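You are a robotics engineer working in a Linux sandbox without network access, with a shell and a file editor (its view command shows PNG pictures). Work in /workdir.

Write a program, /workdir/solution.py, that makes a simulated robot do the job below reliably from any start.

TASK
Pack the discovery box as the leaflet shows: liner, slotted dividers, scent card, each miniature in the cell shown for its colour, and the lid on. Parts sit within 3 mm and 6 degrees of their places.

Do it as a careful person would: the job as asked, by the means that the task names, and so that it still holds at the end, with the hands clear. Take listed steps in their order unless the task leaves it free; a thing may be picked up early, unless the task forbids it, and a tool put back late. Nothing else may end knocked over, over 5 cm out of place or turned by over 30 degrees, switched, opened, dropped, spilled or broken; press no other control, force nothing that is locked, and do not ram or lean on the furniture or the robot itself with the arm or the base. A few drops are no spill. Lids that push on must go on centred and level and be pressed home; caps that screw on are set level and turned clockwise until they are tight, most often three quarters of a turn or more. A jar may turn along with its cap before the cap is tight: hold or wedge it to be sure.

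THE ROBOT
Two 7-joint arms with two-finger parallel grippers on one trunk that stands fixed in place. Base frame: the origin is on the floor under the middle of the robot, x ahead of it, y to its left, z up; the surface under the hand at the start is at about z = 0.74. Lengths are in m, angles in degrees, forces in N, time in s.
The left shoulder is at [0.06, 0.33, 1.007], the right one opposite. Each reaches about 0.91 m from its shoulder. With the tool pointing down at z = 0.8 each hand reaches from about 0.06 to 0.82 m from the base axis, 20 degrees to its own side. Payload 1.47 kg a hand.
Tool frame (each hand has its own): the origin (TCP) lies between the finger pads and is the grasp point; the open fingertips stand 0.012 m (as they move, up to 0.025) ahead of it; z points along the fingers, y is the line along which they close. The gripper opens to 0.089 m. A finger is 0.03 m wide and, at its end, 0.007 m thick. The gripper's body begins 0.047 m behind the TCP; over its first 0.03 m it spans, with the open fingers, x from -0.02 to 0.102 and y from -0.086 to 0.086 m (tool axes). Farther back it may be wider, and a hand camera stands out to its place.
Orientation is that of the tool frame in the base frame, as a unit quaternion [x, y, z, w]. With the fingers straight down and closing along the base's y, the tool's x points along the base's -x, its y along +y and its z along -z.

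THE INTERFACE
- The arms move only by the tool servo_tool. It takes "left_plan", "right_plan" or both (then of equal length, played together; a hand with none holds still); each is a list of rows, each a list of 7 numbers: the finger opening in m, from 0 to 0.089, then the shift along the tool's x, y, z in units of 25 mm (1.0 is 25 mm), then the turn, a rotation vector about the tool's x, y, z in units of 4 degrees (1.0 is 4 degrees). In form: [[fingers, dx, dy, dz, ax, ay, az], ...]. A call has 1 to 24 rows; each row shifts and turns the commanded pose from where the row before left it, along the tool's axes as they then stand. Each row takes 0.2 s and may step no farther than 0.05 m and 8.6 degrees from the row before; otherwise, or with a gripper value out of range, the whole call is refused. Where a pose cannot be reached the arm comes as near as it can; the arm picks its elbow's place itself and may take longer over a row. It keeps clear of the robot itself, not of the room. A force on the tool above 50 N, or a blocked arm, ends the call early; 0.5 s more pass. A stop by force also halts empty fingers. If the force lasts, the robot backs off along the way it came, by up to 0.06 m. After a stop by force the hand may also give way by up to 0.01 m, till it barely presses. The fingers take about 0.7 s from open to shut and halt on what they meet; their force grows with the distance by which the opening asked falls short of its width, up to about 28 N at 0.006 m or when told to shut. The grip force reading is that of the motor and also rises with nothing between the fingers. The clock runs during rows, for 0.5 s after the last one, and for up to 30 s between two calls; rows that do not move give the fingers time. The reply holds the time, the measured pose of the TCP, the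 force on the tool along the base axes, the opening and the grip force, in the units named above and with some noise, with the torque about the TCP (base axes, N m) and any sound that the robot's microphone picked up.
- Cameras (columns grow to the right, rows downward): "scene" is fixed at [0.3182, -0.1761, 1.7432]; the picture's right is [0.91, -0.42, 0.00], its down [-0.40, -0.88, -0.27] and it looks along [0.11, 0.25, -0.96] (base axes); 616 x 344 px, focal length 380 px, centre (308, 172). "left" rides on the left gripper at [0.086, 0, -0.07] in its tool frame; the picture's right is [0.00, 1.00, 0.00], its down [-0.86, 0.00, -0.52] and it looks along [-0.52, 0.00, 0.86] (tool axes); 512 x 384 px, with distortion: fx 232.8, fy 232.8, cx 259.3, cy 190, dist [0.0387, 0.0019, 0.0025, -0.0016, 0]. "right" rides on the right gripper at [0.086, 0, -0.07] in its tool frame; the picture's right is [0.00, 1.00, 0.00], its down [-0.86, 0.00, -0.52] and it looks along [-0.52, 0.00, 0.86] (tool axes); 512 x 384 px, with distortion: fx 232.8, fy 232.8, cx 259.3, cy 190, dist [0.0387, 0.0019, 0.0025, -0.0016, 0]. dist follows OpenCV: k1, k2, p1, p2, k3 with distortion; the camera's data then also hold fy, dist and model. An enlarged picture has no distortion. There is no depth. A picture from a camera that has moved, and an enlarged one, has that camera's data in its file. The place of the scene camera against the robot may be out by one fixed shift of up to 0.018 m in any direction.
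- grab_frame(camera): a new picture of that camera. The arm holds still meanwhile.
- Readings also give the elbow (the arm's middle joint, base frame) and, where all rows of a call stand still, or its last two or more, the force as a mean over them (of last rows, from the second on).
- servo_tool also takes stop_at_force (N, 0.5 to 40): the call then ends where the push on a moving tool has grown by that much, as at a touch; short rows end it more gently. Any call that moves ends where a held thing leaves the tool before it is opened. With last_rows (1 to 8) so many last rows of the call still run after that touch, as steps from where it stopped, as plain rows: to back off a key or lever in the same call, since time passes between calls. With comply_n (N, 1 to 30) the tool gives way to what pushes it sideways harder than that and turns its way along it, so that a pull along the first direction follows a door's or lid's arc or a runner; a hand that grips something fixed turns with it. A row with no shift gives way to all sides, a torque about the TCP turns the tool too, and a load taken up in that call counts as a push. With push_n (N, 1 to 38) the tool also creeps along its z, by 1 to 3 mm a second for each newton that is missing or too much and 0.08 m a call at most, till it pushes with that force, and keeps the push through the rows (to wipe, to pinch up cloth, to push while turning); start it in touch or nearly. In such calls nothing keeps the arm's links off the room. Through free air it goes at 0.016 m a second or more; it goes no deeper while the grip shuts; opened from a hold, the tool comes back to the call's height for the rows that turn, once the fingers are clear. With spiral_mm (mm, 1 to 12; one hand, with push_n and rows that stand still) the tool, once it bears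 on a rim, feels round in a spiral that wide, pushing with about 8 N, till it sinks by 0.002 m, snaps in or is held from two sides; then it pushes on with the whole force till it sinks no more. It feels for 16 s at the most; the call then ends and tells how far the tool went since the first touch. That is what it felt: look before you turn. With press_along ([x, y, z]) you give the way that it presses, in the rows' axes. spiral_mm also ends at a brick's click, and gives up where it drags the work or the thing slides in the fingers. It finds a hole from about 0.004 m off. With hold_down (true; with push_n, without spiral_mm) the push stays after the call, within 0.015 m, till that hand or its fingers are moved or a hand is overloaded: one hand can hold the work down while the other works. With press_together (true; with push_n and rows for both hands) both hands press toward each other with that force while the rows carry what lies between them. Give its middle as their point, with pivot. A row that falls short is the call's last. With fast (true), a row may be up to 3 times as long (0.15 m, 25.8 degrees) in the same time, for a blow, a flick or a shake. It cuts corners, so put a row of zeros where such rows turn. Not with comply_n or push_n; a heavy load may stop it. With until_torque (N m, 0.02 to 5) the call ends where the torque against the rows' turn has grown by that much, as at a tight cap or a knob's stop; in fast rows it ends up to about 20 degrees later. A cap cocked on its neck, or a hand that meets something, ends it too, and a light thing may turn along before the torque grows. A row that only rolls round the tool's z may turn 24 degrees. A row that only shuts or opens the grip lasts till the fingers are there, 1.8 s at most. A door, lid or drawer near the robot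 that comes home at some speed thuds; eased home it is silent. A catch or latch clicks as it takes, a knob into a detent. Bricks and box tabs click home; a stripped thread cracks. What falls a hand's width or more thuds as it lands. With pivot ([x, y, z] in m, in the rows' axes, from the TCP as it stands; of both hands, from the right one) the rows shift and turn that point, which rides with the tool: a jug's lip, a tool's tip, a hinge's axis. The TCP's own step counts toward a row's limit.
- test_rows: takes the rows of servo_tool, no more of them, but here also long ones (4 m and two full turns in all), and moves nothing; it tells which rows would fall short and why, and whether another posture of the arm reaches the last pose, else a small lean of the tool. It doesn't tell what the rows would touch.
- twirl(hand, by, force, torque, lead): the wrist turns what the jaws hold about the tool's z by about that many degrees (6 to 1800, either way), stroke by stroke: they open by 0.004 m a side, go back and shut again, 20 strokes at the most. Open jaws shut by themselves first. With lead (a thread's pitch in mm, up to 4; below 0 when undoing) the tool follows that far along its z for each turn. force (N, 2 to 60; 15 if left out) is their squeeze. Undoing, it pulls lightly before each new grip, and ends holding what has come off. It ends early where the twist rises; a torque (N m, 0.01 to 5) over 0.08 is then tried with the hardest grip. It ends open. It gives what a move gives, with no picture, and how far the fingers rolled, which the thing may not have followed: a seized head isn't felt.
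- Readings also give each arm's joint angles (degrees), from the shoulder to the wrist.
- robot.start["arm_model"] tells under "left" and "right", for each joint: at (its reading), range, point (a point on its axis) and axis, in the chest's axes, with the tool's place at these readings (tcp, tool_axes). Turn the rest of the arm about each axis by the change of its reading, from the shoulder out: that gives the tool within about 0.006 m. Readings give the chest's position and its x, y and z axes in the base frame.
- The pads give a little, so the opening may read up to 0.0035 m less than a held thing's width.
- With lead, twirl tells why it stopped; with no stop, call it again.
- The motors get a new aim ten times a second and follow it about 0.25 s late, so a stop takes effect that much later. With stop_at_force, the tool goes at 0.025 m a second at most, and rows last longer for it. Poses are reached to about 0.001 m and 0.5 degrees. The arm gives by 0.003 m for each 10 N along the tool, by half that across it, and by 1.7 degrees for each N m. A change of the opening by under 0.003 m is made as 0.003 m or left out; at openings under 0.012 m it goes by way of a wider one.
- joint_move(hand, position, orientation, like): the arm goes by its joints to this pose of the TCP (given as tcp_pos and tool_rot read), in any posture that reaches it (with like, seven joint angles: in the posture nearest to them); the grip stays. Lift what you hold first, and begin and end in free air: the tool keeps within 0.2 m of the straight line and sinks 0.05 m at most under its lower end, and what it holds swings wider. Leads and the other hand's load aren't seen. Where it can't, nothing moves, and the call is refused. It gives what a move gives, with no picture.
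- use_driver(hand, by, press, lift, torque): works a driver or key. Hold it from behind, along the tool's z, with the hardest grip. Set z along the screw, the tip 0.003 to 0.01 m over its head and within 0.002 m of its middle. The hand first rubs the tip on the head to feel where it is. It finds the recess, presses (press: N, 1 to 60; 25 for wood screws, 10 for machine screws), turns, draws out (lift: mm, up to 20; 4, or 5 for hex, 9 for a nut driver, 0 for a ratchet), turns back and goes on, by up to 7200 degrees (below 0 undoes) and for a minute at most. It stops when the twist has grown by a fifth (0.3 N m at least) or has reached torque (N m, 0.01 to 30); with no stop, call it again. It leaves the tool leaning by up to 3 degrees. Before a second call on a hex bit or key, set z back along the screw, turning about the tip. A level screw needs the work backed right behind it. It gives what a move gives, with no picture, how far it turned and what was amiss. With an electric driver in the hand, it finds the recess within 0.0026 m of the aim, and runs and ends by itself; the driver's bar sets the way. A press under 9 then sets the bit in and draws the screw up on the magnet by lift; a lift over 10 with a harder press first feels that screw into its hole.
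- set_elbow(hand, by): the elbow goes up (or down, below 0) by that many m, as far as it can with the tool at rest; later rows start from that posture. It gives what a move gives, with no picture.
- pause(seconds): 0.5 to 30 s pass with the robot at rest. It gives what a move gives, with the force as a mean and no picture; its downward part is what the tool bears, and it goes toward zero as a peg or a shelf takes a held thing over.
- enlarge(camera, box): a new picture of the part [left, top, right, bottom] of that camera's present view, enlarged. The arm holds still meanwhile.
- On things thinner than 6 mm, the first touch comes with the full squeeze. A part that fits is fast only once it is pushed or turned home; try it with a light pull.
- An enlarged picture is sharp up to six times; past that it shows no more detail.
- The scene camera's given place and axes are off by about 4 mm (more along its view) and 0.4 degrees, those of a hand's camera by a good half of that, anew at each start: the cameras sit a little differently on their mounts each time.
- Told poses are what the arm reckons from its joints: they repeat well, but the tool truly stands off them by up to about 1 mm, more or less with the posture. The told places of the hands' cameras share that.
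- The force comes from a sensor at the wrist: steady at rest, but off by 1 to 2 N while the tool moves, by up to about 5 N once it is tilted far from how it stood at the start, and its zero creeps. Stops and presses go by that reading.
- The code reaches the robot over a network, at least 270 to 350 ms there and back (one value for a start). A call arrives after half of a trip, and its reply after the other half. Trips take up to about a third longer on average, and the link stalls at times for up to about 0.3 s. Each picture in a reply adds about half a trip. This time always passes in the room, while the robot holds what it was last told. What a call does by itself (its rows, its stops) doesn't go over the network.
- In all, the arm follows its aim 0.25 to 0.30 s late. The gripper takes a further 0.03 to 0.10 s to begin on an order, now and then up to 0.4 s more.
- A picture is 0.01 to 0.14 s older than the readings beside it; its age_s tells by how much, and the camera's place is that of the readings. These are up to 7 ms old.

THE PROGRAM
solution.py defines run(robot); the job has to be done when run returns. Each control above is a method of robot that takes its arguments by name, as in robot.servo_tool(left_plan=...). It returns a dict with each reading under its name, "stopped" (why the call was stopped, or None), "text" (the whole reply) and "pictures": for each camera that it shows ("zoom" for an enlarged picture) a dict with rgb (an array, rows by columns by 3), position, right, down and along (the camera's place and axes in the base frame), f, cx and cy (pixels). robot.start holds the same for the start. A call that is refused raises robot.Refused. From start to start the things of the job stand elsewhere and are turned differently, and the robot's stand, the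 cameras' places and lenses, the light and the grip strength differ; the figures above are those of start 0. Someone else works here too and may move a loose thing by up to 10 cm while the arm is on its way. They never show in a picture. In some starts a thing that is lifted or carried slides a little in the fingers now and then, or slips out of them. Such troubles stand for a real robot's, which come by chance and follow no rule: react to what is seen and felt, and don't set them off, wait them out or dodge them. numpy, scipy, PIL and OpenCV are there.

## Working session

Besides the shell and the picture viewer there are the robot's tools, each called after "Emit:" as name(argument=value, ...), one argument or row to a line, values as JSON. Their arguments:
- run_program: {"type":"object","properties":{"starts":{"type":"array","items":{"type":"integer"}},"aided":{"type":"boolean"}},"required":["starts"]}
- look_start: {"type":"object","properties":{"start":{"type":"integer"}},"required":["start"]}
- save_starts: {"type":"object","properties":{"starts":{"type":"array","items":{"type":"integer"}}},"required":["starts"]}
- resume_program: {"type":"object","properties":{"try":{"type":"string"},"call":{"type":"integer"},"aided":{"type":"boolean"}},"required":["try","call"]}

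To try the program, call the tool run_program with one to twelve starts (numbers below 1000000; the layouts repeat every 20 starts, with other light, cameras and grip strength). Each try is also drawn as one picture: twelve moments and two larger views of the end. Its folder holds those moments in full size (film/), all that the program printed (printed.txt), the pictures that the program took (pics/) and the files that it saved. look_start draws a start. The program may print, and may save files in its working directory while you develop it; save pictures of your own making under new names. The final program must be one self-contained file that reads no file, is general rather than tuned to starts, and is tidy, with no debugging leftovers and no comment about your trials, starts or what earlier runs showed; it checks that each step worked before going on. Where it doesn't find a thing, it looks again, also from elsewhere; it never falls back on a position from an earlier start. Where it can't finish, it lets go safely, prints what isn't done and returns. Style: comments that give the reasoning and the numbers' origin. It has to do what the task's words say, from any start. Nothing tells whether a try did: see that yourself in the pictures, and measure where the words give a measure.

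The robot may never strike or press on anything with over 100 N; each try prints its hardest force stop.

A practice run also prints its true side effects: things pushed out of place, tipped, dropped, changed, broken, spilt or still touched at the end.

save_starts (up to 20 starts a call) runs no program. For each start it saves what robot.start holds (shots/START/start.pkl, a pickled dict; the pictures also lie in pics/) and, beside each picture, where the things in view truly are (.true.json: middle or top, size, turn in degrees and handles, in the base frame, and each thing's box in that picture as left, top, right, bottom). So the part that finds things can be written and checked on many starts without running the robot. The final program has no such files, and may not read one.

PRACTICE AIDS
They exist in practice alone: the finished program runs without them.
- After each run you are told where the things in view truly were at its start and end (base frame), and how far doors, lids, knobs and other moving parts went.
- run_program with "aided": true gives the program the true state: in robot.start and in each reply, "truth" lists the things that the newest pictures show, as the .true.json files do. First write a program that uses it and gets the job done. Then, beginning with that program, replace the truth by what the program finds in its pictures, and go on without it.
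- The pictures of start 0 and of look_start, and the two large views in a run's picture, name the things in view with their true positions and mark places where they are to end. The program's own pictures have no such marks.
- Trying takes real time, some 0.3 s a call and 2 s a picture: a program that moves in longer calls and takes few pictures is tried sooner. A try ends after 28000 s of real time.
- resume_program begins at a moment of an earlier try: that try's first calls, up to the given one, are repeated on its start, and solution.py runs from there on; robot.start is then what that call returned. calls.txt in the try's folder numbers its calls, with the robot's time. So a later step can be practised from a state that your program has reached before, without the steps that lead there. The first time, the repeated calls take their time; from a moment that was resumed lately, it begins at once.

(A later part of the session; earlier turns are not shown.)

```bash
cd /workdir && sed -n 1,620p src/e_job.py
```

```text
# ---------------------------------------------------------------- the bench: what is where

def cheapest(options):
    """Of tuples that begin with a cost, the one with the lowest."""
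    return min(options, key=lambda option: option[0], default=(np.inf,))


def insist(step, *arguments):
    """Try a step up to three times."""
    for _ in range(2):
        try:
            return step(*arguments)
        except Lost:
            raise
        except Trouble as trouble:
            print(f"Trouble: {trouble}.")
    return step(*arguments)


class Bench:
    """The things on the table, and moving the arms among them."""

    def __init__(self, robot):
        self.arms = self.left, self.right = Arm(robot, "left"), Arm(robot, "right")
        self.leaflet, self.lid = Thing("leaflet", Leaflet()), Thing("lid", Lid())
        self.box, self.liner = Thing("box", Box()), Thing("liner", Liner())
        self.plates = []
        self.rack = Thing("rack", Rack(self.plates))
        self.plates += [Thing(name, shape, upright(0, y, z), self.rack) for name, shape, y, z in (
            ("first black divider", BLACK_DIVIDER, -60, 12),
            ("second black divider", BLACK_DIVIDER, -30, 12),
            ("first yellow divider", YELLOW_DIVIDER, 0, 12),
            ("second yellow divider", YELLOW_DIVIDER, 30, 12), ("scent card", CARD, 60, 4))]
        self.card = self.plates[-1]
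        self.slots = {plate: plate.local for plate in self.plates}
        self.miniatures = {c: Thing(c + " miniature", Miniature(c)) for c in SCENTS}
        # In this order they are spotted: what is found first rules out its place for the rest.
        self.things = [self.leaflet, self.lid, self.box, self.rack, self.liner,
                       *self.miniatures.values(), *self.plates]
        self.base = self.box  # what the next part is set into or onto
        self.table = self.bare = self.rack_place = None

    def around(self, thing):
        """The other things whose places are known and that no hand holds."""
        return [other for other in self.things
                if other is not thing and other.known and other.carrier not in self.arms]

    def on_table(self, points):
        return (self.table.inset(points) > 8) & (self.leaflet.inset(points) < 0)

    def floor_under(self, thing):
        """The rack or the table, and how high its top is."""
        floor = self.rack if self.rack.inset(thing.middle) > 0 else self.table
        return floor, TABLE + floor.shape.extent[1, 2]

    def strain(self, arm, T):
        """How awkward a tool pose is: about 0.1 if easy, infinite if it cannot be done."""
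        lean = 180 - tilt_of(T)
        slack = min(arm.slack(T), arm.slack(raised(T, max(CARRY - T[2, 3], 0))))
        if slack < 6 or lean > 100 or abs(arm.roll(T)) > 150 or (room := self.leaflet_room(T)) < 4:
            return np.inf
        # What stands beyond our table is unknown, so a low hand should not hang over its edge.
        hand = apply(T, hand_points(OPEN))
        overhang = -self.table.inset(hand[hand[:, 2] < TABLE + 140]).min(initial=0)
        across = max(-arm.mirror * T[1, 3], 0)
        mishaps = sum(is_near(T, old, 25, 20) for old in arm.mishaps)
        return ((arm.roll(T) / 130) ** 4 + 8 / slack + overhang / 30 + across / 300
                + max(18 - room, 0) / 2 + 6 * mishaps)

    def effort(self, arm, thing, T, grip):
        """The strain of gripping a thing at T, and more the nearer the hand comes to all else."""
        tool, width = T @ grip, thing.shape.span(grip)
        hand = apply(tool, np.vstack([hand_points(width + 8), hand_points(width)]))
        if 180 - tilt_of(tool) > 62 or hand[:, 2].min() < TABLE + 2:
            return np.inf
        cost = self.strain(arm, tool)
        if cost < np.inf and thing.carrier is not self.rack:
            room = min(other.distance(hand) for other in self.around(thing))
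            cost += np.interp(room, (-10, 0, 3, 10), (40, 6, 1, 0))
        return cost

    def leaflet_room(self, T):
        """How far the hand stays from the leaflet's board and what props it up."""
        x, y, z = apply(inverse(self.leaflet.pose @ Leaflet.board) @ T, hand_points(OPEN)).T
        return np.maximum.reduce([abs(x) - 210, -y, z - 300]).min()

    def go(self, arm, goal, opening=None):
        """Take an arm somewhere over the table, with the other one out of its way. An arm that
        has wound itself up to a joint's limit gets there from its rest posture."""
        for other in self.arms:
            if other is not arm or (arm.twist > 150 and not arm.load):
                self.park(other)
        try:
            self.travel(arm, goal, opening)
        except Short:
            self.park(arm, force=True)
            arm.mishaps.append(goal)
            self.travel(arm, goal, opening)
            arm.mishaps.pop()

    def travel(self, arm, goal, opening=None):
        """Rise to carrying height, cross over and come down; if the leaflet is in the way, cross
        by way of a point nearer to the robot."""
        up, over = (raised(T, max(CARRY - T[2, 3], 0)) for T in (arm.aim, goal))
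        route = [up, over, goal]
        if self.table and min(map(self.leaflet_room, arm.path(up, over, arm.joints[6], 30)[0])) < 15:
            nearer = up.copy()
            nearer[:3, 3] = (self.leaflet.pose[0, 3] - 200, (up[1, 3] + over[1, 3]) / 2, CARRY + 40)
            route.insert(1, nearer)
        arm.move(*route, opening=opening)

    def park(self, arm, force=False):
        if difference(arm.aim, arm.rest)[0] > 10:
            try:
                self.travel(arm, arm.rest)
            except Short:
                if arm.pose[2, 3] < CARRY - 10:  # too low for a move by the joints
                    raise
                force = True
            force = force or arm.twist > 90
        if force:
            arm.untwist()


class Lookout(Bench):
    """Finding things with the hands' cameras."""

    def picture(self, arm, points=None):
        view = arm.picture(points)
        view.solids += arm.load.solids() if arm.load else []
        return view

    def packed_solids(self):
        return [solid for thing in self.things if thing.carrier is self.base for solid in thing.solids()]

    def overview(self, shift=0.0):
        """Views that cover the whole table, taken with the free hands."""
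        views = []
        for arm in self.arms:
            if not arm.load:
                m = arm.mirror
                for x, y, lean in ((380, 270, 20), (630, 250, 30), (460 + 40 * m, 0, 30 + 5 * m)):
                    self.go(arm, tool_down((x - shift, y * m, TABLE + 330), 180, lean), OPEN)
                    views.append(arm.picture())
        return views

    def survey(self, shift=0.0):
        """Spot all that stands on the table before the work begins."""
        chart = TableMap(self.overview(shift), *WORKPLACE)
        self.table = Thing("table", *chart.slab("wood", True, 42, 0))
        loose = [thing for thing in self.things if thing.carrier is None]
        for i, thing in enumerate(loose):
            self.spot(thing, chart, loose[:i], thing.shape.turns)
        # What is not wood, mat or the place of a part is someone else's thing: keep 45 from it.
        mat = ndimage.binary_opening(chart.layer("mat", 0) > 0.7, np.ones((21, 21)))
        mat = ndimage.binary_dilation(mat, iterations=25)
        ours = chart.layer("wood", 0) + chart.layer("mat", 0) * mat > 0.6
        for thing in self.around(self.leaflet):
            ours |= thing.inset(chart.points) > -30
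        ours = ndimage.binary_closing(ours, iterations=2)
        self.bare = chart.points[ndimage.distance_transform_edt(ours) * chart.cell > 45][::23]
        return [thing.name for thing in loose if not thing.known]

    def spot(self, thing, chart, others, turns):
        """Update a thing's pose from its colour pattern, away from the others' places."""
        allowed = self.table.inset(chart.points) > (60 if thing is self.leaflet else 5)
        for other in others:
            if other is not thing and other.known and other.carrier is None:
                allowed &= other.inset(chart.points) < -8
        T, score = chart.spot(thing.shape, allowed, turns)
        if score < 0.3:
            return False
        thing.pose = raised(T, 1 + (Box.floor if self.box.carrier is thing else 0))
        return True

    def spot_near(self, thing, views, radius, turns):
        middle, reach = thing.pose[:2, 3], radius + np.abs(thing.shape.extent[:, 0]).max() + 40
        before = thing.pose
        if self.spot(thing, TableMap(views, middle - reach, middle + reach), self.things[:5], turns) \
                and np.linalg.norm(thing.pose[:2, 3] - middle) < radius:
            return True
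        thing.pose = before
        return False

    def viewpoints(self, point, arm, distance, leans=(0, 55)):
        """Tool poses for looking at a point, as (strain, pose). Upright or leaning by 55, the
        camera looks down at 27 degrees off the vertical."""
        found = []
        for yaw, lean in itertools.product(range(0, 360, 30), leans):
            T = arm.looking_at(point, distance + 0.8 * lean, yaw, lean)
            found.append((self.strain(arm, T) + lean / 100, T))
        return [option for option in found if option[0] < np.inf]

    def look_round(self, point, distance, radius, count):
        """Views of a point from several sides, by the free hand that gets round it best."""
        def ease(arm):
            return sum(1 / (1 + cost) for cost, _ in self.viewpoints(point, arm, distance))
        arm = max((arm for arm in self.arms if not arm.load), key=ease)
        views, options = [], self.viewpoints(point, arm, distance)

        def likeness_of_ray(T):
            return max((unit(apply(T, arm.mount[:3, 3]) - point) @ unit(view.eye - point)
                        for view in views), default=0)
        while options and len(views) < count:
            _, index = cheapest((cost + 12 * likeness_of_ray(T) + difference(T, arm.aim)[1] / 300, i)
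                                for i, (cost, T) in enumerate(options))
            with contextlib.suppress(Short):  # another side will do
                self.go(arm, options.pop(index)[1], OPEN)
                views.append(arm.picture(point + corners_of(np.zeros((2, 3)), radius)))
        return views

    def measure(self, thing, arm, enough=0.6):
        """Fit a thing from where the hand is. Returns the view, or None if it isn't there."""
        shape, before = thing.shape, thing.pose
        view = self.picture(arm, thing.corners(25))
        turns = shape.turns if shape.symmetry == 4 else yaw_of(before) + np.arange(-8, 9, 2)
        self.spot_near(thing, [view], 25, turns)  # glare may hide its colour; then start from before
        view.solids += self.packed_solids() if thing is self.base else []
        best = fit_turned([view], shape, [thing.pose @ upright(yaw=turn) for turn in shape.guesses],
                          shape.spread)
        thing.pose = best.pose if best.merit > enough else before
        return view if best.merit > enough else None

    def look_at(self, thing, arms, distance, tried=()):
        """Take the first arm that can to an easy, untried viewpoint. Returns the arm, or None."""
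        cost, *choice = cheapest(
            (cost + rank + sum(difference(T, old)[1] < 45 for old in tried), arm, T)
            for rank, arm in enumerate(arms) if not arm.load
            for cost, T in self.viewpoints(thing.middle, arm, distance))
        if cost == np.inf:
            return None
        self.go(*choice, OPEN)
        return choice[0]

    def locate(self, thing, arms):
        """Measure a large thing from close by. If it is not where it was, look round there from
        higher up, and then over the whole table. Returns the close view."""
        tried = []
        for attempt in range(5):
            arm = self.look_at(thing, arms, 250, tried)
            if arm:
                tried.append(arm.aim)
                # Three of four sides also fit a wrong pose, so at first it takes more than that.
                view = self.measure(thing, arm, 0.72 - 0.03 * attempt)
                if view:
                    return view
                print(f"The {thing.name} is not where it was; looking for it.")
                self.look_at(thing, [arm], 380)
                if attempt != 2 and self.spot_near(thing, [self.picture(arm)], 150, thing.shape.turns):
                    continue
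            chart = TableMap(self.overview(20 * attempt), *WORKPLACE)
            self.spot(thing, chart, self.things[:5], thing.shape.turns)
        raise Lost(f"the {thing.name} was not found")

    def locate_in_rack(self, plate, arms):
        """A plate has 3 of play along its slot and leans a little, so it gets a fit of its own."""
        plate.local = self.slots[plate]
        view = self.locate(self.rack, arms)
        self.rack_place = self.rack.middle
        view.solids += [(self.rack.pose, Rack.extent)]
        view.solids += [solid for other in self.plates if other is not plate
                        and other.carrier is self.rack for solid in other.solids()]
        result = fit([view], plate.shape, plate.pose, (1.5, 0.5, 0.2, 1.5, 0.2, 0.7),
                     plate.pose @ upright(z=12))
        if result.matched < 0.6:
            plate.ride_on(None)
            raise Trouble(f"the {plate.name} is not in its slot")
        plate.pose = result.pose

    def locate_fallen(self, thing, seat):
        """Seek a plate, the liner or the lid in any attitude: where it fell, then round there,
        then all over the table. A clear fit ends the search; else the best one counts."""
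        shape, fell, best = thing.shape, thing.middle, Fit(None)
        seeds = [self.base.pose @ seat @ upright(yaw=turn) for turn in (0, 180)]
        if thing in self.slots:
            seeds.append(self.rack.pose @ self.slots[thing])
        if lies_flat(thing):
            seeds.append(thing.pose)
        for attempt in range(3):
            points = [fell]
            if attempt:
                views = self.look_round(fell, 320, 300, 3) if attempt == 1 else self.overview()
                region = (fell, 220, 4) if attempt == 1 else (self.table.middle, 550, 6)
                found = ColourSpace(views, *region, self.around(thing), self.on_table).search(shape, 60)
                points = [apply(T, shape.extent.mean(0)) for T in found[:3]]
            for point in points:
                best = max(best, self.examine_fallen(thing, point, seeds), key=lambda result: result.merit)
                if best.merit > 0.74 - 0.05 * attempt:
                    thing.pose = best.pose
                    if shape.slotted:
                        self.lay_flat(thing)
                    return
        raise Lost(f"the {thing.name} was not found")

    def lay_flat(self, divider):
        """Where a divider lies flat, its shadow or a slot of the rack draws one long edge of the
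< truncated lines 297-374 >
...its pose."""
        views, colour = self.look_round(point, 210, 55, 3), thing.shape.colour
        if len(views) < 3:
            return Fit(None)
        for cell in CELLS if self.base is self.liner else ():
            if cap_shows(views, colour, self.liner.pose @ upright(*cell)) > 0.7:
                return Fit(self.liner.pose @ upright(*cell), 1, 100)
        result = fit_fallen(views, thing.shape, point)
        return result if cap_shows(views, colour, result.pose) > 0.5 else Fit(None)

    def calibrate(self, arm):
        """A hand's camera sits up to 6 mm off its told place. Views of one thing from several
        sides, upright and leaning, only agree once that is allowed for."""
        def ease(thing):  # the box's rounded, glossy rim is the hardest to measure
            return (sum(cost < 1 for cost, _ in self.viewpoints(thing.middle, arm, 250))
                    - 8 * (thing is self.box))
        for thing in sorted((self.liner, self.lid, self.box), key=ease, reverse=True):
            views, used = [self.locate(thing, [arm])], [arm.aim]
            for lean in (0, 0, 55, 55):
                cost, *view = cheapest((60 * cost - min(difference(T, old)[1] for old in used), T)
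                                       for cost, T in self.viewpoints(thing.middle, arm, 250, [lean]))
                if cost < 30:
                    self.go(arm, *view)
                    used += view
                    views.append(self.picture(arm, thing.corners(12)))
            result = fit_mount(views, thing.shape, thing.pose)
            if result:
                arm.mount_error, thing.pose = result
                return
        raise Trouble(f"the {arm.side} camera could not be calibrated")

    def read_leaflet(self):
        """The colours of the nine cells, row by row from the card, out of the drawing "from above"."""
        plan = self.leaflet.pose @ Leaflet.plan
        for yaw, lean in ((0, 75), (15, 68), (-15, 68), (0, 55)):
            _, arm, T = cheapest((self.strain(arm, T), arm, T) for arm in self.arms
                                 for T in [arm.looking_at(plan[:3, 3], 300, yaw_of(plan) - 90 + yaw, lean)])
            self.go(arm, T)
            colours = colours_drawn(arm.picture(plan[:3, 3] + corners_of(np.zeros((2, 3)), 45)), plan)
            if colours:
                return colours
        raise Trouble("the leaflet could not be read")

    def view_of_load(self, arm):
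        """A picture of as much of the load as the fingers leave to be seen."""
        corners = apply(arm.load.local, corners_of(arm.load.shape.extent, 6))
        return arm.picture(apply(arm.pose, [*corners[corners[:, 0] > -30], (0, 0, 10)]))

    def measure_held(self, arm, view, doubtful):
        """Fit the load, which may have slid or turned between the pads. Where it does not stand
        out from what lies behind it, a second picture with another background settles it."""
        thing, tool, view.solids = arm.load, arm.pose, arm.solids()
        guess, pads = thing.pose, tool @ pose((0, 0, finger_tip(arm.gap) - 6))
        spread = np.array([1.2, 0.6, 1.2, 0.3, 1.2, 2.5 if thing.shape.symmetry == 4 else 0.4])
        best = fit([view], thing.shape, guess, spread, pads)
        if best.matched < 0.88 or doubtful:
            arm.move(min((upright(x, y, 10) @ arm.aim for x in (-85, 85) for y in (-85, 85)),
                         key=lambda T: self.strain(arm, T)))
            second = self.view_of_load(arm)
            second.pose, second.solids = view.pose, view.solids  # the load rides with the camera
            best, wider = (fit([view, second], thing.shape, guess, spread * scale, pads)
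                           for scale in (1, (3, 1, 3, 1, 4, 2)))
            best = wider if wider.matched > best.matched + 0.1 else best
        if best.matched > 0.55:
            thing.local = inverse(tool) @ best.pose
        if best.matched <= 0.55 or not thing.shape.suits(inverse(thing.local)):
            raise Trouble(f"the {thing.name} does not sit in the fingers as it should")

    def fit_base(self, arm):
        """Fit the box or liner from where the hand is. Returns the fit and the view. If it has
        been nudged by more than 5, only a wider search gets past the edges next to the right ones."""
        view, shape, T = self.picture(arm, self.base.corners(6)), self.base.shape, self.base.pose
        view.solids += self.packed_solids()
        best = fit([view], shape, T, (1.5, 1.5, 0.7, 0.5, 0.5, 0.8))
        if best.matched < 0.95:
            wider = fit([view], shape, T, (4, 4, 0.7, 0.5, 0.5, 1))
            best = wider if wider.matched > best.matched + 0.04 and wider.merit > best.merit else best
        return best, view


def leaves_top_free(plate, grip):
    """Whether the other hand can get at the upper edge of a plate that is held by this grip."""
    return any(hands_fit(grip, plate.span(grip) + 8, other, 16) for other in plate.top_grips())


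class Planner(Lookout):
    """Choosing the arm, the grip and the way round in which a part goes into its seat."""

    def best_seat(self, arm, shape, grip, seat):
        """The easiest of a seat's equal turns for a grip, as (strain, turned seat)."""
        options = []
        for k in range(shape.symmetry):
            turned = seat @ upright(yaw=360 * k / shape.symmetry)
            cost = self.strain(arm, self.base.pose @ turned @ grip)
            if isinstance(shape, Miniature):
                # Next to the card there is room only for fingers that close along it.
                across = abs((turned @ grip)[1, 1])
                cost += np.inf if seat[1, 3] > 30 and across > 0.3 else across * (1 - across) * 4
            options.append((cost, turned))
        return cheapest(options)

    def direct_plans(self, thing, T, seat):
        """All ways to take a thing from T to a seat in one go, as (cost, arm, grip)."""
        for arm, lean in itertools.product(self.arms, thing.shape.leans):
            for grip in thing.shape.grips(lean) if lean <= thing.shape.seating_lean else ():
                cost = self.effort(arm, thing, T, grip)
                if cost < np.inf:
                    yield cost + self.best_seat(arm, thing.shape, grip, seat)[0] + (lean / 10) ** 2, arm, grip

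    def free_spots(self, thing, count):
        """Places of bare wood with room for a thing and the fingers; those first that both arms
        reach well."""
        room = np.linalg.norm(np.ptp(thing.shape.extent, axis=0)) / 2 + 22
        spots = self.bare[self.table.inset(self.bare) > room]
        for other in self.around(thing):
            spots = spots[other.inset(spots) < -room]
        chosen = []
        for spot in spots[np.argsort(np.linalg.norm(spots - (450, 0, TABLE), axis=1))]:
            if len(chosen) < count and all(np.linalg.norm(spot - other) > 60 for other in chosen):
                chosen.append(spot)
        return chosen

    def relay_plans(self, thing, grips, attitudes, onward):
        """Ways to set a thing down on a free spot for a new grip, as (cost, arm, grip, place).
        onward(place) is what the rest will cost from there."""
        picks = sorted(((self.effort(arm, thing, thing.pose, grip) + extra, arm, grip)
                        for arm in self.arms for extra, grip in grips), key=lambda pick: pick[0])
        for spot, heading in itertools.product(self.free_spots(thing, 10), range(0, 360, 45)):
            for equals in attitudes:
                places = [upright(*spot, heading) @ attitude for attitude in equals]
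                cost, *plan = cheapest((cost + self.effort(arm, thing, place, grip), arm, grip, place)
                                       for cost, arm, grip in picks[:24] if cost < np.inf
                                       for place in places)
                if cost < np.inf:
                    yield cost + onward(places[0]), *plan

    def meetings(self, giver, taker, seat):
        """Ways for the taker to get the giver's plate, as (cost, giver's pose, taker's pose). The
        hands meet in front of the robot, each pointing away from its own side. A hand that does
        not reach the seat only holds the plate for the other one to take it anew."""
        shape, held = giver.load.shape, inverse(giver.load.local)
        grips = ([grip for grip in shape.top_grips() if self.best_seat(taker, shape, grip, seat)[0] < np.inf]
                 or [grip for grip in shape.fallen_grips()
                     if shape.span(grip) == shape.width and leaves_top_free(shape, grip)])
        for grip in grips:
            if not hands_fit(held, shape.span(held) + 8, grip, 16):
                continue
            apart = unit(grip[:3, 2] - held[:3, 2])
            aligned = np.eye(4)
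            aligned[:3, :3] = Rotation.align_vectors([giver.mirror * Y], [apart])[0].as_matrix()
            for yaw, pitch in itertools.product(range(-60, 61, 30), range(0, 360, 20)):
                T = (upright(450, 0, TABLE + 210, yaw) @ pose(turn=(0, pitch, 0)) @ aligned
                     @ pose(-shape.extent.mean(0)))
                hands = (giver, T @ held), (taker, T @ grip)
                yield (sum(self.strain(arm, tool) + (1 + tool[2, 2]) ** 2 for arm, tool in hands)
                       + abs(grip[0, 3]) / 20 + abs(yaw) / 100, T @ held, T @ grip)

    def fallen_plans(self, plate, T, seat):
        """Ways to take up a plate that has fallen to T, as (cost, arm, grip). A grip that does not
        do for the seat costs a hand-over."""
        shape = plate.shape
        return [(self.effort(arm, plate, T, grip)
                 + (self.best_seat(arm, shape, grip, seat)[0] if shape.suits(grip) else 3), arm, grip)
                for grip in shape.fallen_grips() if shape.suits(grip) or leaves_top_free(shape, grip)
                for arm in self.arms]

    def is_caught(self, divider):
        """Whether it leans from a slot on the plate in the next one: by 61 degrees, give or take
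        12, and within its play along the slot."""
        T = inverse(self.rack.pose) @ divider.pose
        return (self.floor_under(divider)[0] is self.rack and abs(T[0, 0]) > 0.99
                and 0.29 < abs(T[2, 2]) < 0.66 and abs(T[0, 3]) < 4.5)

    def shifts(self, divider, seat):
        """Ways to push a fallen divider along its length, as (cost, arm, tool poses). That brings
        one end clear of a neighbour that leaves the fingers no room. They start 3 behind its other
        end, on the same floor, and its middle stays 10 or more from that floor's edge. Caught in
        a slot it takes the rack along, which has to stay within 50 of its place."""
        T, half, (floor, level) = divider.pose, divider.shape.length / 2, self.floor_under(divider)
        others = [other for other in self.around(divider) if other is not floor]
        if abs(T[2, 0]) > 0.1 or abs(T[2, 2]) > 0.9 or abs(divider.corners()[:, 2].min() - level) > 5:
            return
        for turn, length in itertools.product((0, 180), (20, 30, 45)):
            frame = upright(*divider.middle[:2], level, np.degrees(np.arctan2(T[1, 0], T[0, 0])) + turn)
            push = length * frame[:3, 0]
            end = pose(push) @ T
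            if (floor.inset(apply(frame, [(-half - 6, 0, 0), (length + 10, 0, 0)])).min() < 0
                    or (floor is self.rack and np.linalg.norm(floor.middle + push - self.rack_place) > 48)
                    or any(other.distance(apply(end, divider.shape.grid(0))) < -1.5 for other in others)):
                continue
            onward = 1 + cheapest(self.fallen_plans(divider, end, seat))[0]
            for aside, yaw, arm in itertools.product((0, -7, 7, -11, 11), (90, 270), self.arms):
                tools = [frame @ tool_down((way - half - 7.5, aside, finger_tip(0)), yaw)
                         for way in (-3, *range(0, length + 1, 5))]
                hand = np.vstack([apply(tool, hand_points(0)) for tool in tools])
                room = min(other.distance(hand) for other in others)
                if room > 3:
                    strain = max(self.strain(arm, tools[k]) for k in (0, -1))
                    yield onward + strain + 3 / room + abs(aside) / 20, arm, tools

    def plan(self, thing, seat):
        """Which arm takes a thing by which grip, and the place on the table where it has to be
        set down for a new grip (None if it can go straight to its seat)."""
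        shape = thing.shape
        if thing in self.plates and thing.carrier is None:
            plans = [(*plan, None) for plan in self.fallen_plans(thing, thing.pose, seat)]
        elif isinstance(shape, Miniature) and tilt_of(thing.pose) > 12:
            # It is stood up at once if a grip allows that, else first laid down a better way round.
            def onward(place):
                return 0 if tilt_of(place) < 1 else 4 + min(
                    self.effort(arm, thing, place, grip) for arm in self.arms
                    for grip in shape.fallen_grips() if grip[2, 2] < -0.5)
            plans = list(self.relay_plans(
                thing, [(0, grip) for grip in shape.fallen_grips()],
                [[np.eye(4)], [shape.lying @ upright(yaw=90 * k) for k in range(4)]], onward))
        else:
            plans = [(*plan, None) for plan in self.direct_plans(thing, thing.pose, seat)]
            if cheapest(plans)[0] > 2.5 and not isinstance(shape, Plate):
                @cache
                def from_spot(x, y):
                    return 2 + cheapest(self.direct_plans(thing, upright(x, y, TABLE), seat))[0]
                plans += self.relay_plans(
                    thing, [(lean / 50, grip) for lean in shape.leans for grip in shape.grips(lean)],
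                    [[np.eye(4)]], lambda place: from_spot(*place[:2, 3]))
        cost, *plan = cheapest(plans)
        if cost == np.inf:
            raise Lost(f"the {thing.name} is out of reach")
        return plan

    def likely_arms(self, thing, seat):
        """The arms, the one that will probably take the thing first."""
        plans = list(self.direct_plans(thing, thing.pose, seat))
        return sorted(self.arms, key=lambda arm: min(
            [cost for cost, by, _ in plans if by is arm]
            + [9 + np.linalg.norm(thing.pose[:3, 3] - arm.shoulder)]))


# ---------------------------------------------------------------- a card that has fallen flat
# It cannot be pinched by its edges. It is pushed along until it stands out over the edge of the
# rack or the table, and there a finger gets under it.

# At this slant the gripper's body clears the table, and at this gap the upper finger the card.
SCOOP_SLANT, SCOOP_GAP = 48, 28
SCOOP_GRIPS = [upright(yaw=side) @ CARD.pinch((x, 0, z), 0, lean) @ upright(yaw=turn)
               for x, z, lean in ((0, 46, 0), (26, 46, 0), (0, 12, 180), (32, 12, 180),
                                  (30.5, 12, 90), (30.5, 29, 90), (30.5, 46, 90))
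               for side in (0, 180) for turn in (0, 180)]  # each 12 over one of its edges
```

```bash
cd /workdir && sed -n 295,376p src/e_job.py
```

```text
    def lay_flat(self, divider):
        """Where a divider lies flat, its shadow or a slot of the rack draws one long edge of the
        fit down by up to 4, which rolls it by up to 7 degrees. Undo that."""
        T, middle = divider.pose, pose(divider.shape.extent.mean(0))
        if abs(T[2, 2]) < 0.15 * abs(T[2, 1]):
            lift = max(self.floor_under(divider)[1] + 1 - divider.middle[2], 0)
            roll = np.degrees(np.arctan(T[2, 2] / T[2, 1]))
            divider.pose = raised(T, lift) @ middle @ pose(turn=roll * X) @ inverse(middle)

    def refit_rack(self, views):
        """The rack is light and goes along with a push. One view leaves its height open by 4, but
        it stands on the table."""
        rack, spread = self.rack, (7, 7, 0.2, 0.2, 0.2, 3)
        level = upright(*rack.pose[:2, 3], TABLE, yaw_of(rack.pose))
        best = fit(views, rack.shape, level, spread)
        if best.matched < 0.65 and self.spot_near(rack, views, 70, yaw_of(level) + np.arange(-28, 29, 4)):
            best = max(best, fit(views, rack.shape, rack.pose, spread), key=lambda result: result.merit)
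        rack.pose = best.pose if best.matched > 0.6 else level

    def examine_fallen(self, thing, point, seeds):
        """Look at a place from three sides and fit the thing there. If it lies off the middle of
        the views, look again."""
        shape = thing.shape
        for _ in range(2):
            views = self.look_round(point, 220, 90, 3)
            if len(views) < 3:
                return Fit(None)
            if self.rack.inset(point) > -40:
                self.refit_rack(views)
            result = fit_loose(ColourSpace(views, point, 110, 2.5, self.around(thing), self.on_table),
                               shape, seeds)
            before, point = point, apply(result.pose, shape.extent.mean(0))
            if result.merit < 0.6 or np.linalg.norm((point - before)[:2]) < 40:
                break
        if thing in self.plates and (slots_show(views, shape, result.pose) if shape.slotted
                                     else heading_shows(views, result.pose)) < 0:
            result.pose = result.pose @ shape.upside_down
        return result

    def locate_miniature(self, thing, arms):
        """One view is enough for a miniature that still stands where it stood. Any other is
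        sought by its colour, first nearby and then all over the table, in any attitude."""
        if thing.settled:
            arm = self.look_at(thing, arms, 200)
            if arm and self.measure(thing, arm):
                return
            print(f"The {thing.name} is not as it was; looking for it.")
        middle, examined, best = thing.middle, [], Fit(None)
        for attempt in range(3):
            if attempt == 0:
                views, region = self.look_round(middle, 320, 300, 3), (middle[:2] - 190, middle[:2] + 190)
            else:
                views, region = self.overview(40 * attempt - 40), WORKPLACE
            enough = 0.56 - 0.08 * attempt  # a label in the shade looks like wood and matches less
            for point in self.blobs(thing, views, region)[:3]:
                if best.merit < enough and sum(np.linalg.norm(point - old) < 20 for old in examined) < 2:
                    examined.append(point)
                    best = max(best, self.examine(thing, point), key=lambda result: result.merit)
            if best.merit >= enough:
                thing.pose = best.pose
                thing.settled = tilt_of(thing.pose) < 5 and self.box.inset(thing.middle) < 0
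                return
        raise Lost(f"the {thing.name} was not found")

    def blobs(self, thing, views, region):
        """Where a miniature may be by its colour, the likeliest places first. Other parts and
        the leaflet's drawings have such colours too."""
        axes = [np.arange(low, high, 3.0)
                for low, high in zip((*region[0], TABLE), (*region[1], TABLE + 95))]
        points = np.stack(np.meshgrid(*axes, indexing="ij"), -1)
        score = colour_blobs(views, thing.shape.colour, points) if views else 0 * points[..., 0]
        peaks = (score == ndimage.maximum_filter(score, 15)) & (score > 0.03)
        merit = score[peaks] * np.exp(-np.linalg.norm(points[peaks] - thing.middle, axis=1) / 300)
        return [point for point in points[peaks][np.argsort(-merit)]
                if self.table.inset(point) > 0 and self.leaflet.inset(point) < 10
                and all(other.distance(point, other.shape.solids) > 8 for other in self.around(thing))]

    def examine(self, thing, point):
        """Look at a place from three sides and fit the miniature there, if it is there. In a
        cell too little of it shows for a fit, but the cell tells its pose."""
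        views, colour = self.look_round(point, 210, 55, 3), thing.shape.colour
        if len(views) < 3:
```

```bash
cd /workdir && sed -n 620,930p src/e_job.py
```

```text
               for side in (0, 180) for turn in (0, 180)]  # each 12 over one of its edges


def lies_flat(thing):
    """Whether it is the card, and so flat that no hand could lie along it."""
    return thing.shape is CARD and abs(thing.pose[2, 2]) < 0.47


def scoop_poses(T, grip):
    """The hand stands ready, slides its lower finger 15 under the edge of the card at T with 4 to
    spare, and lifts that edge round the far one until the card lies along the pads."""
    tool = T @ grip
    near, axis = apply(tool, (0, 0, finger_tip(1) - 12)), unit(np.cross(Z, tool[:3, 2]))
    rise = SCOOP_SLANT + np.degrees(np.arcsin(tool[2, 2]))
    under = pose(near, rise * axis) @ pose(-near) @ tool @ upright(z=3)
    aside = (SCOOP_GAP / 2 - 4) * np.cross(under[:3, 2], axis)
    across = 2 * (apply(T, CARD.extent.mean(0)) - near) @ tool[:3, 2] * tool[:3, 2]
    poses = [pose((1 - t) * aside + across - apply(pose(turn=t * rise * axis), across)) @ under
             for t in np.linspace(0, 1, 8)]
    return [poses[0] @ upright(z=-28), *poses]


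class Stroke:
    """A push with the flat of the shut fingers against one edge of the card, in steps of 5 and in
    a level frame at the card's middle. Set 22 off the middle (`side` 1 or -1), the 30 wide
    fingers steer it round a bend of radius 80."""
    rim = np.array([(x, y, 0) for x in np.linspace(-1, 1, 9) for y in np.linspace(-1, 1, 7)
                    if max(abs(x), abs(y)) == 1]) * (CARD.length / 2, CARD.height / 2, 0)

    def __init__(self, heading, side):
        turn, half = upright(yaw=heading), (CARD.height if heading % 180 else CARD.length) / 2
        pivot = turn @ upright(0, -80 * side)
        self.motions = np.array([pivot @ upright(way * (not side), yaw=-side * np.degrees(way / 80))
                                 @ inverse(pivot) for way in range(0, 151, 5)])
        self.run_up = turn @ upright(-4) @ inverse(turn)
        self.tool = turn @ tool_down((-half - 7.5, 22 * side, finger_tip(0)), 90)
        tips = [(-half - back, 22 * side + y, 0) for back in (2, 11, 20) for y in (-15, 0, 15)]
        # The card's middle, the pushed point, the fingertips and the card's rim
        points = [(0, 0, 0), *apply(turn, [(-half, 22 * side, 0), *tips]), *self.rim]
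        self.points = np.array([apply(motion, points) for motion in self.motions])


STROKES = [Stroke(heading, side) for side in (0, -1, 1) for heading in range(0, 360, 90)]


class Relief:
    """How high things stand over the table, blurred so that they tell from 4 away. What is higher
    than the rack counts as wider, since the hand widens upward."""

    def __init__(self, table, things):
        chart = TableMap([], *WORKPLACE)
        heights = np.where(table.inset(chart.points) > 0, 0, 99)
        heights[chart.points[..., 0] < table.corners()[:, 0].min() + 5] = 0  # the free edge
        for thing in things:
            top = thing.corners()[:, 2].max() - TABLE
            inside = thing.inset(chart.points) > -np.clip((top - 22) / 4, 0, 20)
            heights = np.maximum(heights, inside * top)
        self.heights = ndimage.uniform_filter(heights, (5, 5))

    def at(self, points):
        columns, rows = np.moveaxis((points[..., :2] - WORKPLACE[0]) / TableMap.cell + 0.5, -1, 0).astype(int)
        return self.heights.flat[np.ravel_multi_index((rows, columns), self.heights.shape, "clip")]

    def allows(self, stroke, starts):
        """For each start and step, whether the stroke gets that far. The card must not get deeper
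        into what is higher than it, and the fingers keep to one floor, from which they reach it."""
        heights = self.at(stroke.points[..., :2] @ starts[:, None, :2, :2].swapaxes(2, 3)
                          + starts[:, None, None, :2, 3])
        level, floor = heights[:, :1, 0], heights[..., 2:11].max(2)
        overlap = np.maximum(heights[..., 11:] - level[..., None], 0).sum(2)
        return np.logical_and.accumulate(
            (overlap < 1.1 * np.minimum.accumulate(overlap, 1) + 0.3) & (abs(floor - floor[:, :1]) < 0.7)
            & (level - 3 < floor) & (floor < heights[..., :2].max(2) + 0.5), 1)

    def routes(self, start, support, most):
        """Ways to bring the card's middle to between 7 and 12 from its support's edge by at most
        so many strokes. A route is a list of (stroke, the card's poses during it). The search goes
        on from the 100 poses that promise the fewest strokes to the table's front."""
        waiting, seen = [(0, start, [])], np.zeros((90, 90, 18, 2), bool)
        for _ in range(10 * most):
            waiting.sort(key=lambda option: option[0])
            batch, waiting = waiting[:100], waiting[100:]
            starts = np.array([T for _, T, _ in batch]).reshape(-1, 4, 4)
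            for stroke in STROKES:
                poses = starts[:, None] @ stroke.motions
                inset = support.inset(poses[..., :3, 3])
                # Poses within 14 mm and 10 degrees of each other count as one.
                heading = np.degrees(np.arctan2(poses[..., 1, 0], poses[..., 0, 0]))
                keys = np.dstack([poses[..., :2, 3] // 14, heading // 10, inset < 12]).astype(int)
                keys %= seen.shape
                fresh = self.allows(stroke, starts) & (inset > 7) & ~seen[tuple(keys.T)].T
                for k, step in np.argwhere(fresh):
                    if step and not seen[tuple(keys[k, step])]:
                        seen[tuple(keys[k, step])] = True
                        end, route = poses[k, step].copy(), [*batch[k][2], (stroke, starts[k], step)]
                        if len(route) < most:
                            waiting.append((len(route) + end[0, 3] / 120, end, route))
                        if inset[k, step] < 12:
                            yield [(leg, T @ leg.motions[:steps + 1]) for leg, T, steps in route]


class CardPlanner(Planner):
    def scoops(self, T, things, room):
        """Ways to scoop up the card from T with this much room, as (cost, arm, grip, poses)."""
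        for grip in SCOOP_GRIPS:
            poses = scoop_poses(T, grip)
            hand = np.vstack([apply(poses[k], hand_points(SCOOP_GAP)) for k in (0, 1, -1)])
            if all(thing.distance(hand) > room for thing in things):
                for arm in self.arms:
                    cost = self.strain(arm, poses[0]) + self.strain(arm, poses[1])
                    if cost < np.inf:
                        yield cost + (not CARD.suits(grip)), arm, grip, poses

    def pushes(self, stroke, poses):
        """Ways to make a stroke, as (cost, arm, tool poses)."""
        for arm, turn in itertools.product(self.arms, (0, 180)):
            tools = [T @ stroke.tool @ upright(yaw=turn) for T in (poses[0] @ stroke.run_up, *poses)]
            yield self.strain(arm, tools[0]) + self.strain(arm, tools[-1]), arm, tools

    def route(self, things, most):
        """The easiest of the first few routes among the things to where the card can be scooped
        up, or None. Its first stroke is at the height of the floor under the fingers."""
        T, middle = self.card.pose, self.card.middle
        start = upright(*middle, np.degrees(np.arctan2(T[1, 0], T[0, 0])))
        support, _ = self.floor_under(self.card)
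        relief, options = Relief(self.table, things), []
        for route in relief.routes(start, support, most):
            cost = cheapest(self.scoops(route[-1][1][-1] @ inverse(start) @ T, [support, *things], 4))[0]
            if cost < np.inf:
                cost += sum(2 + cheapest(self.pushes(*leg))[0] for leg in route)
            options += [(cost, route)] if cost < np.inf else []
            if len(options) == 6:
                break
        if not options:
            return None
        stroke, poses = (route := cheapest(options)[1])[0]
        poses[:, 2, 3] = TABLE + relief.at(apply(start, stroke.points[0, 2:11])).max()
        return route


# ---------------------------------------------------------------- the job

# The seats leave 0.5 to 1 of play, about what the arm errs by: where it is blocked, try beside.
# The camera is least sure along the tool's x, so that way comes first.
NUDGES = np.array([(0, 0), (0, 0), (-0.8, 0), (0.8, 0), (0, 0.8), (0, -0.8), (-1.6, 0), (1.6, 0),
                   (1.2, 1.2), (-1.2, -1.2), (1.2, -1.2), (-1.2, 1.2)])


class Packer(CardPlanner):
    def pick(self, arm, thing, grip):
        """Come down with the fingers 4.5 clear on each side, shut them and lift."""
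        T, width = thing.pose @ grip, thing.shape.span(grip)
        up = unit(Z - T[2, 1] * T[:3, 1])  # as near to the vertical as the pads allow
        top = max(thing.corners()[:, 2].max(), TABLE + 62)  # nothing else stands higher than that
        hover = max(top + 8 - apply(T, hand_points(OPEN if width > 50 else width))[:, 2].min(), 20)
        self.go(arm, pose(hover * up) @ T, opening=width + 9)
        thing.settled, thing.taken_from = False, thing.pose
        beyond = thing.shape.beyond(grip)
        if arm.feel_to(T, 4, 2.5) > 2:
            arm.mishaps.append(T)
            arm.move(pose(hover * up) @ T)
            raise Trouble(f"the fingers met something above the {thing.name}")
        if beyond:
            arm.feel_to(T @ pose((0, 0, beyond)), 2, 0.6)
        arm.grip(0)
        if not -3.5 < arm.gap - width < 1.5 or arm.gap < 0.5:
            arm.mishaps.append(T)
            arm.grip(max(arm.gap, width) + 8)
            arm.move(pose(hover * up) @ T)
            raise Trouble(f"the fingers missed the {thing.name}")
        # The pads centre and square it; only the hand's error along them stays.
        error = inverse(arm.pose) @ T
        arm.take(thing, pose(error[:3, 3] * (1, 0, 1), turn_of(error) * Y) @ inverse(grip))
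        if arm.feel_to(raised(arm.aim, 20), 10, 4):
            raise Trouble(f"the {thing.name} did not come free")

    def hand_over(self, giver, seat):
        """Pass a plate to the other hand for a better grip. Returns that arm."""
        thing, shape = giver.load, giver.load.shape
        taker, = (arm for arm in self.arms if arm is not giver)
        self.go(giver, raised(giver.aim, max(CARRY - giver.aim[2, 3], 0)))
        if giver.load_width > 20:  # held by its edges it may have tipped, and its face shows well
            view = giver.picture(thing.corners(8))
            thing.pose = fit([view], shape, thing.pose, (1.5, 0.5, 1.5, 8, 3, 0.5),
                             giver.pose @ pose((0, 0, finger_tip(giver.gap)))).pose
            if slots_show([view], shape, thing.pose) < -0.1:
                thing.pose = thing.pose @ shape.upside_down
        cost, *poses = cheapest(self.meetings(giver, taker, seat))
        if cost == np.inf:
            raise Trouble(f"the other hand has no room to take the {thing.name}")
        self.go(giver, poses[0])
        T = giver.pose @ inverse(poses[0]) @ poses[1]
        grip, ready = inverse(thing.pose) @ T, T @ pose((0, 0, -45))
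        taker.mishaps.append(T)
        self.travel(taker, ready, opening=16)
        if taker.feel_to(T, 3, 2.5) < 2:
            taker.grip(0)
        if not 0.5 < taker.gap < 4:
            taker.grip(16)
            taker.move(ready)
            giver.grip(0)
            raise Trouble(f"the {taker.side} hand missed the {thing.name}")
        taker.mishaps.pop()
        giver.let_go(taker)
        taker.take(thing, inverse(grip))
        giver.grip(giver.gap + 10)
        giver.move(giver.aim @ pose((0, 0, -60)))
        return taker

    def release(self, arm, carrier):
        arm.let_go(carrier)
        arm.grip(arm.gap + 6.5)
        arm.move(raised(arm.aim, 30))

    def set_down(self, arm, place):
        thing = arm.load

        def at(height):
            return raised(place, height) @ inverse(thing.local)
        self.go(arm, at(70))
        if arm.feel_to(at(16), 4, 4):  # it may hang lower than is known, but not by that much
            arm.move(at(70))
            self.bare = self.bare[np.linalg.norm(self.bare - place[:3, 3], axis=1) > 70]
            raise Trouble(f"the spot for the {thing.name} is not free")
        arm.feel_to(at(-8), 3, 1)
        self.release(arm, None)
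        thing.pose, thing.settled = place, tilt_of(place) < 1

    def put_aside(self, arm):
        """Set the load down, the way it hangs, on whatever free spot the hand reaches, or else
        where it came from."""
        thing, grip = arm.load, inverse(arm.load.local)
        attitudes = [np.eye(4)]
        if isinstance(thing.shape, Miniature):
            attitudes += [thing.shape.lying @ upright(yaw=90 * k) for k in range(4)]
        places = [(self.effort(arm, thing, place, grip) + tilt_of(place) / 30, place)
                  for spot in self.free_spots(thing, 12) for heading in range(0, 360, 30)
                  for place in upright(*spot, heading) @ attitudes]
        self.set_down(arm, cheapest(places + [(20, thing.taken_from)])[1])

    def shove(self, plate, arm, tools):
        """Push a fallen plate with shut fingers, which meet it at the second of the tool poses. They
        feel for the floor and then aim 1.8 below the plate's upper face: that keeps them from riding
        over the card, and with a divider they stay off the rack, which they would drag along."""
        self.go(arm, raised(tools[0], 65), opening=0)
        if not arm.feel_to(raised(tools[0], 10), 4, 4):
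            arm.settle()
            arm.feel_to(raised(tools[0], -5), 2, 0.7)
        height = arm.pose[2, 3] - tools[0][2, 3]
        if -4 < height < plate.shape.width + 1.5:
            aim = height + plate.shape.width - 1.8
            arm.play([raised(T, aim) for T in (tools[0], *tools)], stop_at_force=15)
            plate.pose = arm.pose @ inverse(raised(tools[1], height)) @ plate.pose
        else:
            arm.mishaps.append(tools[0])
        arm.move(raised(arm.aim, 65))

    def unhook(self, divider):
        """Squeeze one end of a caught divider against its neighbour. That lifts its lower edge askew
        out of the slot, and when the fingers open it slides down flat."""
        middle = upright(*divider.middle[:2], self.floor_under(divider)[1], yaw_of(self.rack.pose))
        _, arm, T = cheapest((self.strain(arm, T), arm, T) for arm in self.arms for yaw in (0, 180)
                             for T in (middle @ tool_down((x, 0, finger_tip(45)), yaw) for x in (-38, 38)))
        self.go(arm, raised(T, 65), opening=45)
        if not arm.feel_to(raised(T, 6), 4, 4):
            arm.feel_to(raised(T, -4), 2, 0.7)
            arm.grip(0)
            arm.grip(50)
        arm.move(raised(T, 65))

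    def scoop(self, arm, grip, poses):
        """Returns whether the hand has got the card. The fingers shut as the lift begins, or the
        card would slide down the lower pad."""
        self.go(arm, raised(poses[0], 60), opening=SCOOP_GAP)
        if not arm.feel_to(poses[0], 4, 4) and arm.feel_to(poses[1], 3, 2) < 2:
            arm.play(poses[2:], opening=0)
        if 0.5 < arm.gap < 3:
            arm.take(self.card, inverse(grip))
        else:
            print("The fingers did not get under the scent card.")
            arm.mishaps.append(poses[1])
            arm.move(arm.aim @ upright(z=-28))
        arm.move(raised(arm.aim, 40))
        return arm.load is not None

    def measure_flat_card(self):
        """It may be up to 20 from where it was meant to go."""
        views, T = self.look_round(self.card.middle, 220, 85, 2), self.card.pose
        result = fit(views, CARD, T, (8, 1, 8, 1.5, 7, 1.5), T @ upright(z=CARD.height / 2))
        if result.matched < 0.75:
            raise Trouble("the scent card has not gone where it was pushed")
        self.card.pose = result.pose

    def clear_away(self, thing):
        """Move a miniature or the lid to a free spot."""
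        (self.locate if thing is self.lid else self.locate_miniature)(thing, self.arms)
        cost, arm, grip = cheapest((self.effort(arm, thing, thing.pose, grip) + lean / 50, arm, grip)
                                   for arm in self.arms for lean in thing.shape.leans
                                   for grip in thing.shape.grips(lean))
        if cost == np.inf:
            raise Lost(f"the {thing.name} is in the way and out of reach")
        self.pick(arm, thing, grip)
        self.put_aside(arm)

    def rescue_card(self):
        """Get the card from lying flat into a hand. Returns that arm."""
        # The cameras are calibrated by now, so a new chart is good to 2.
        chart = TableMap(self.overview(), *WORKPLACE)
        self.table = Thing("table", *chart.slab("wood", True, 42, 0))
        beside_box = self.on_table(chart.points) & (self.box.inset(chart.points) < 0)
        mat = Thing("mat", *chart.slab("mat", beside_box, 18, 2))
```

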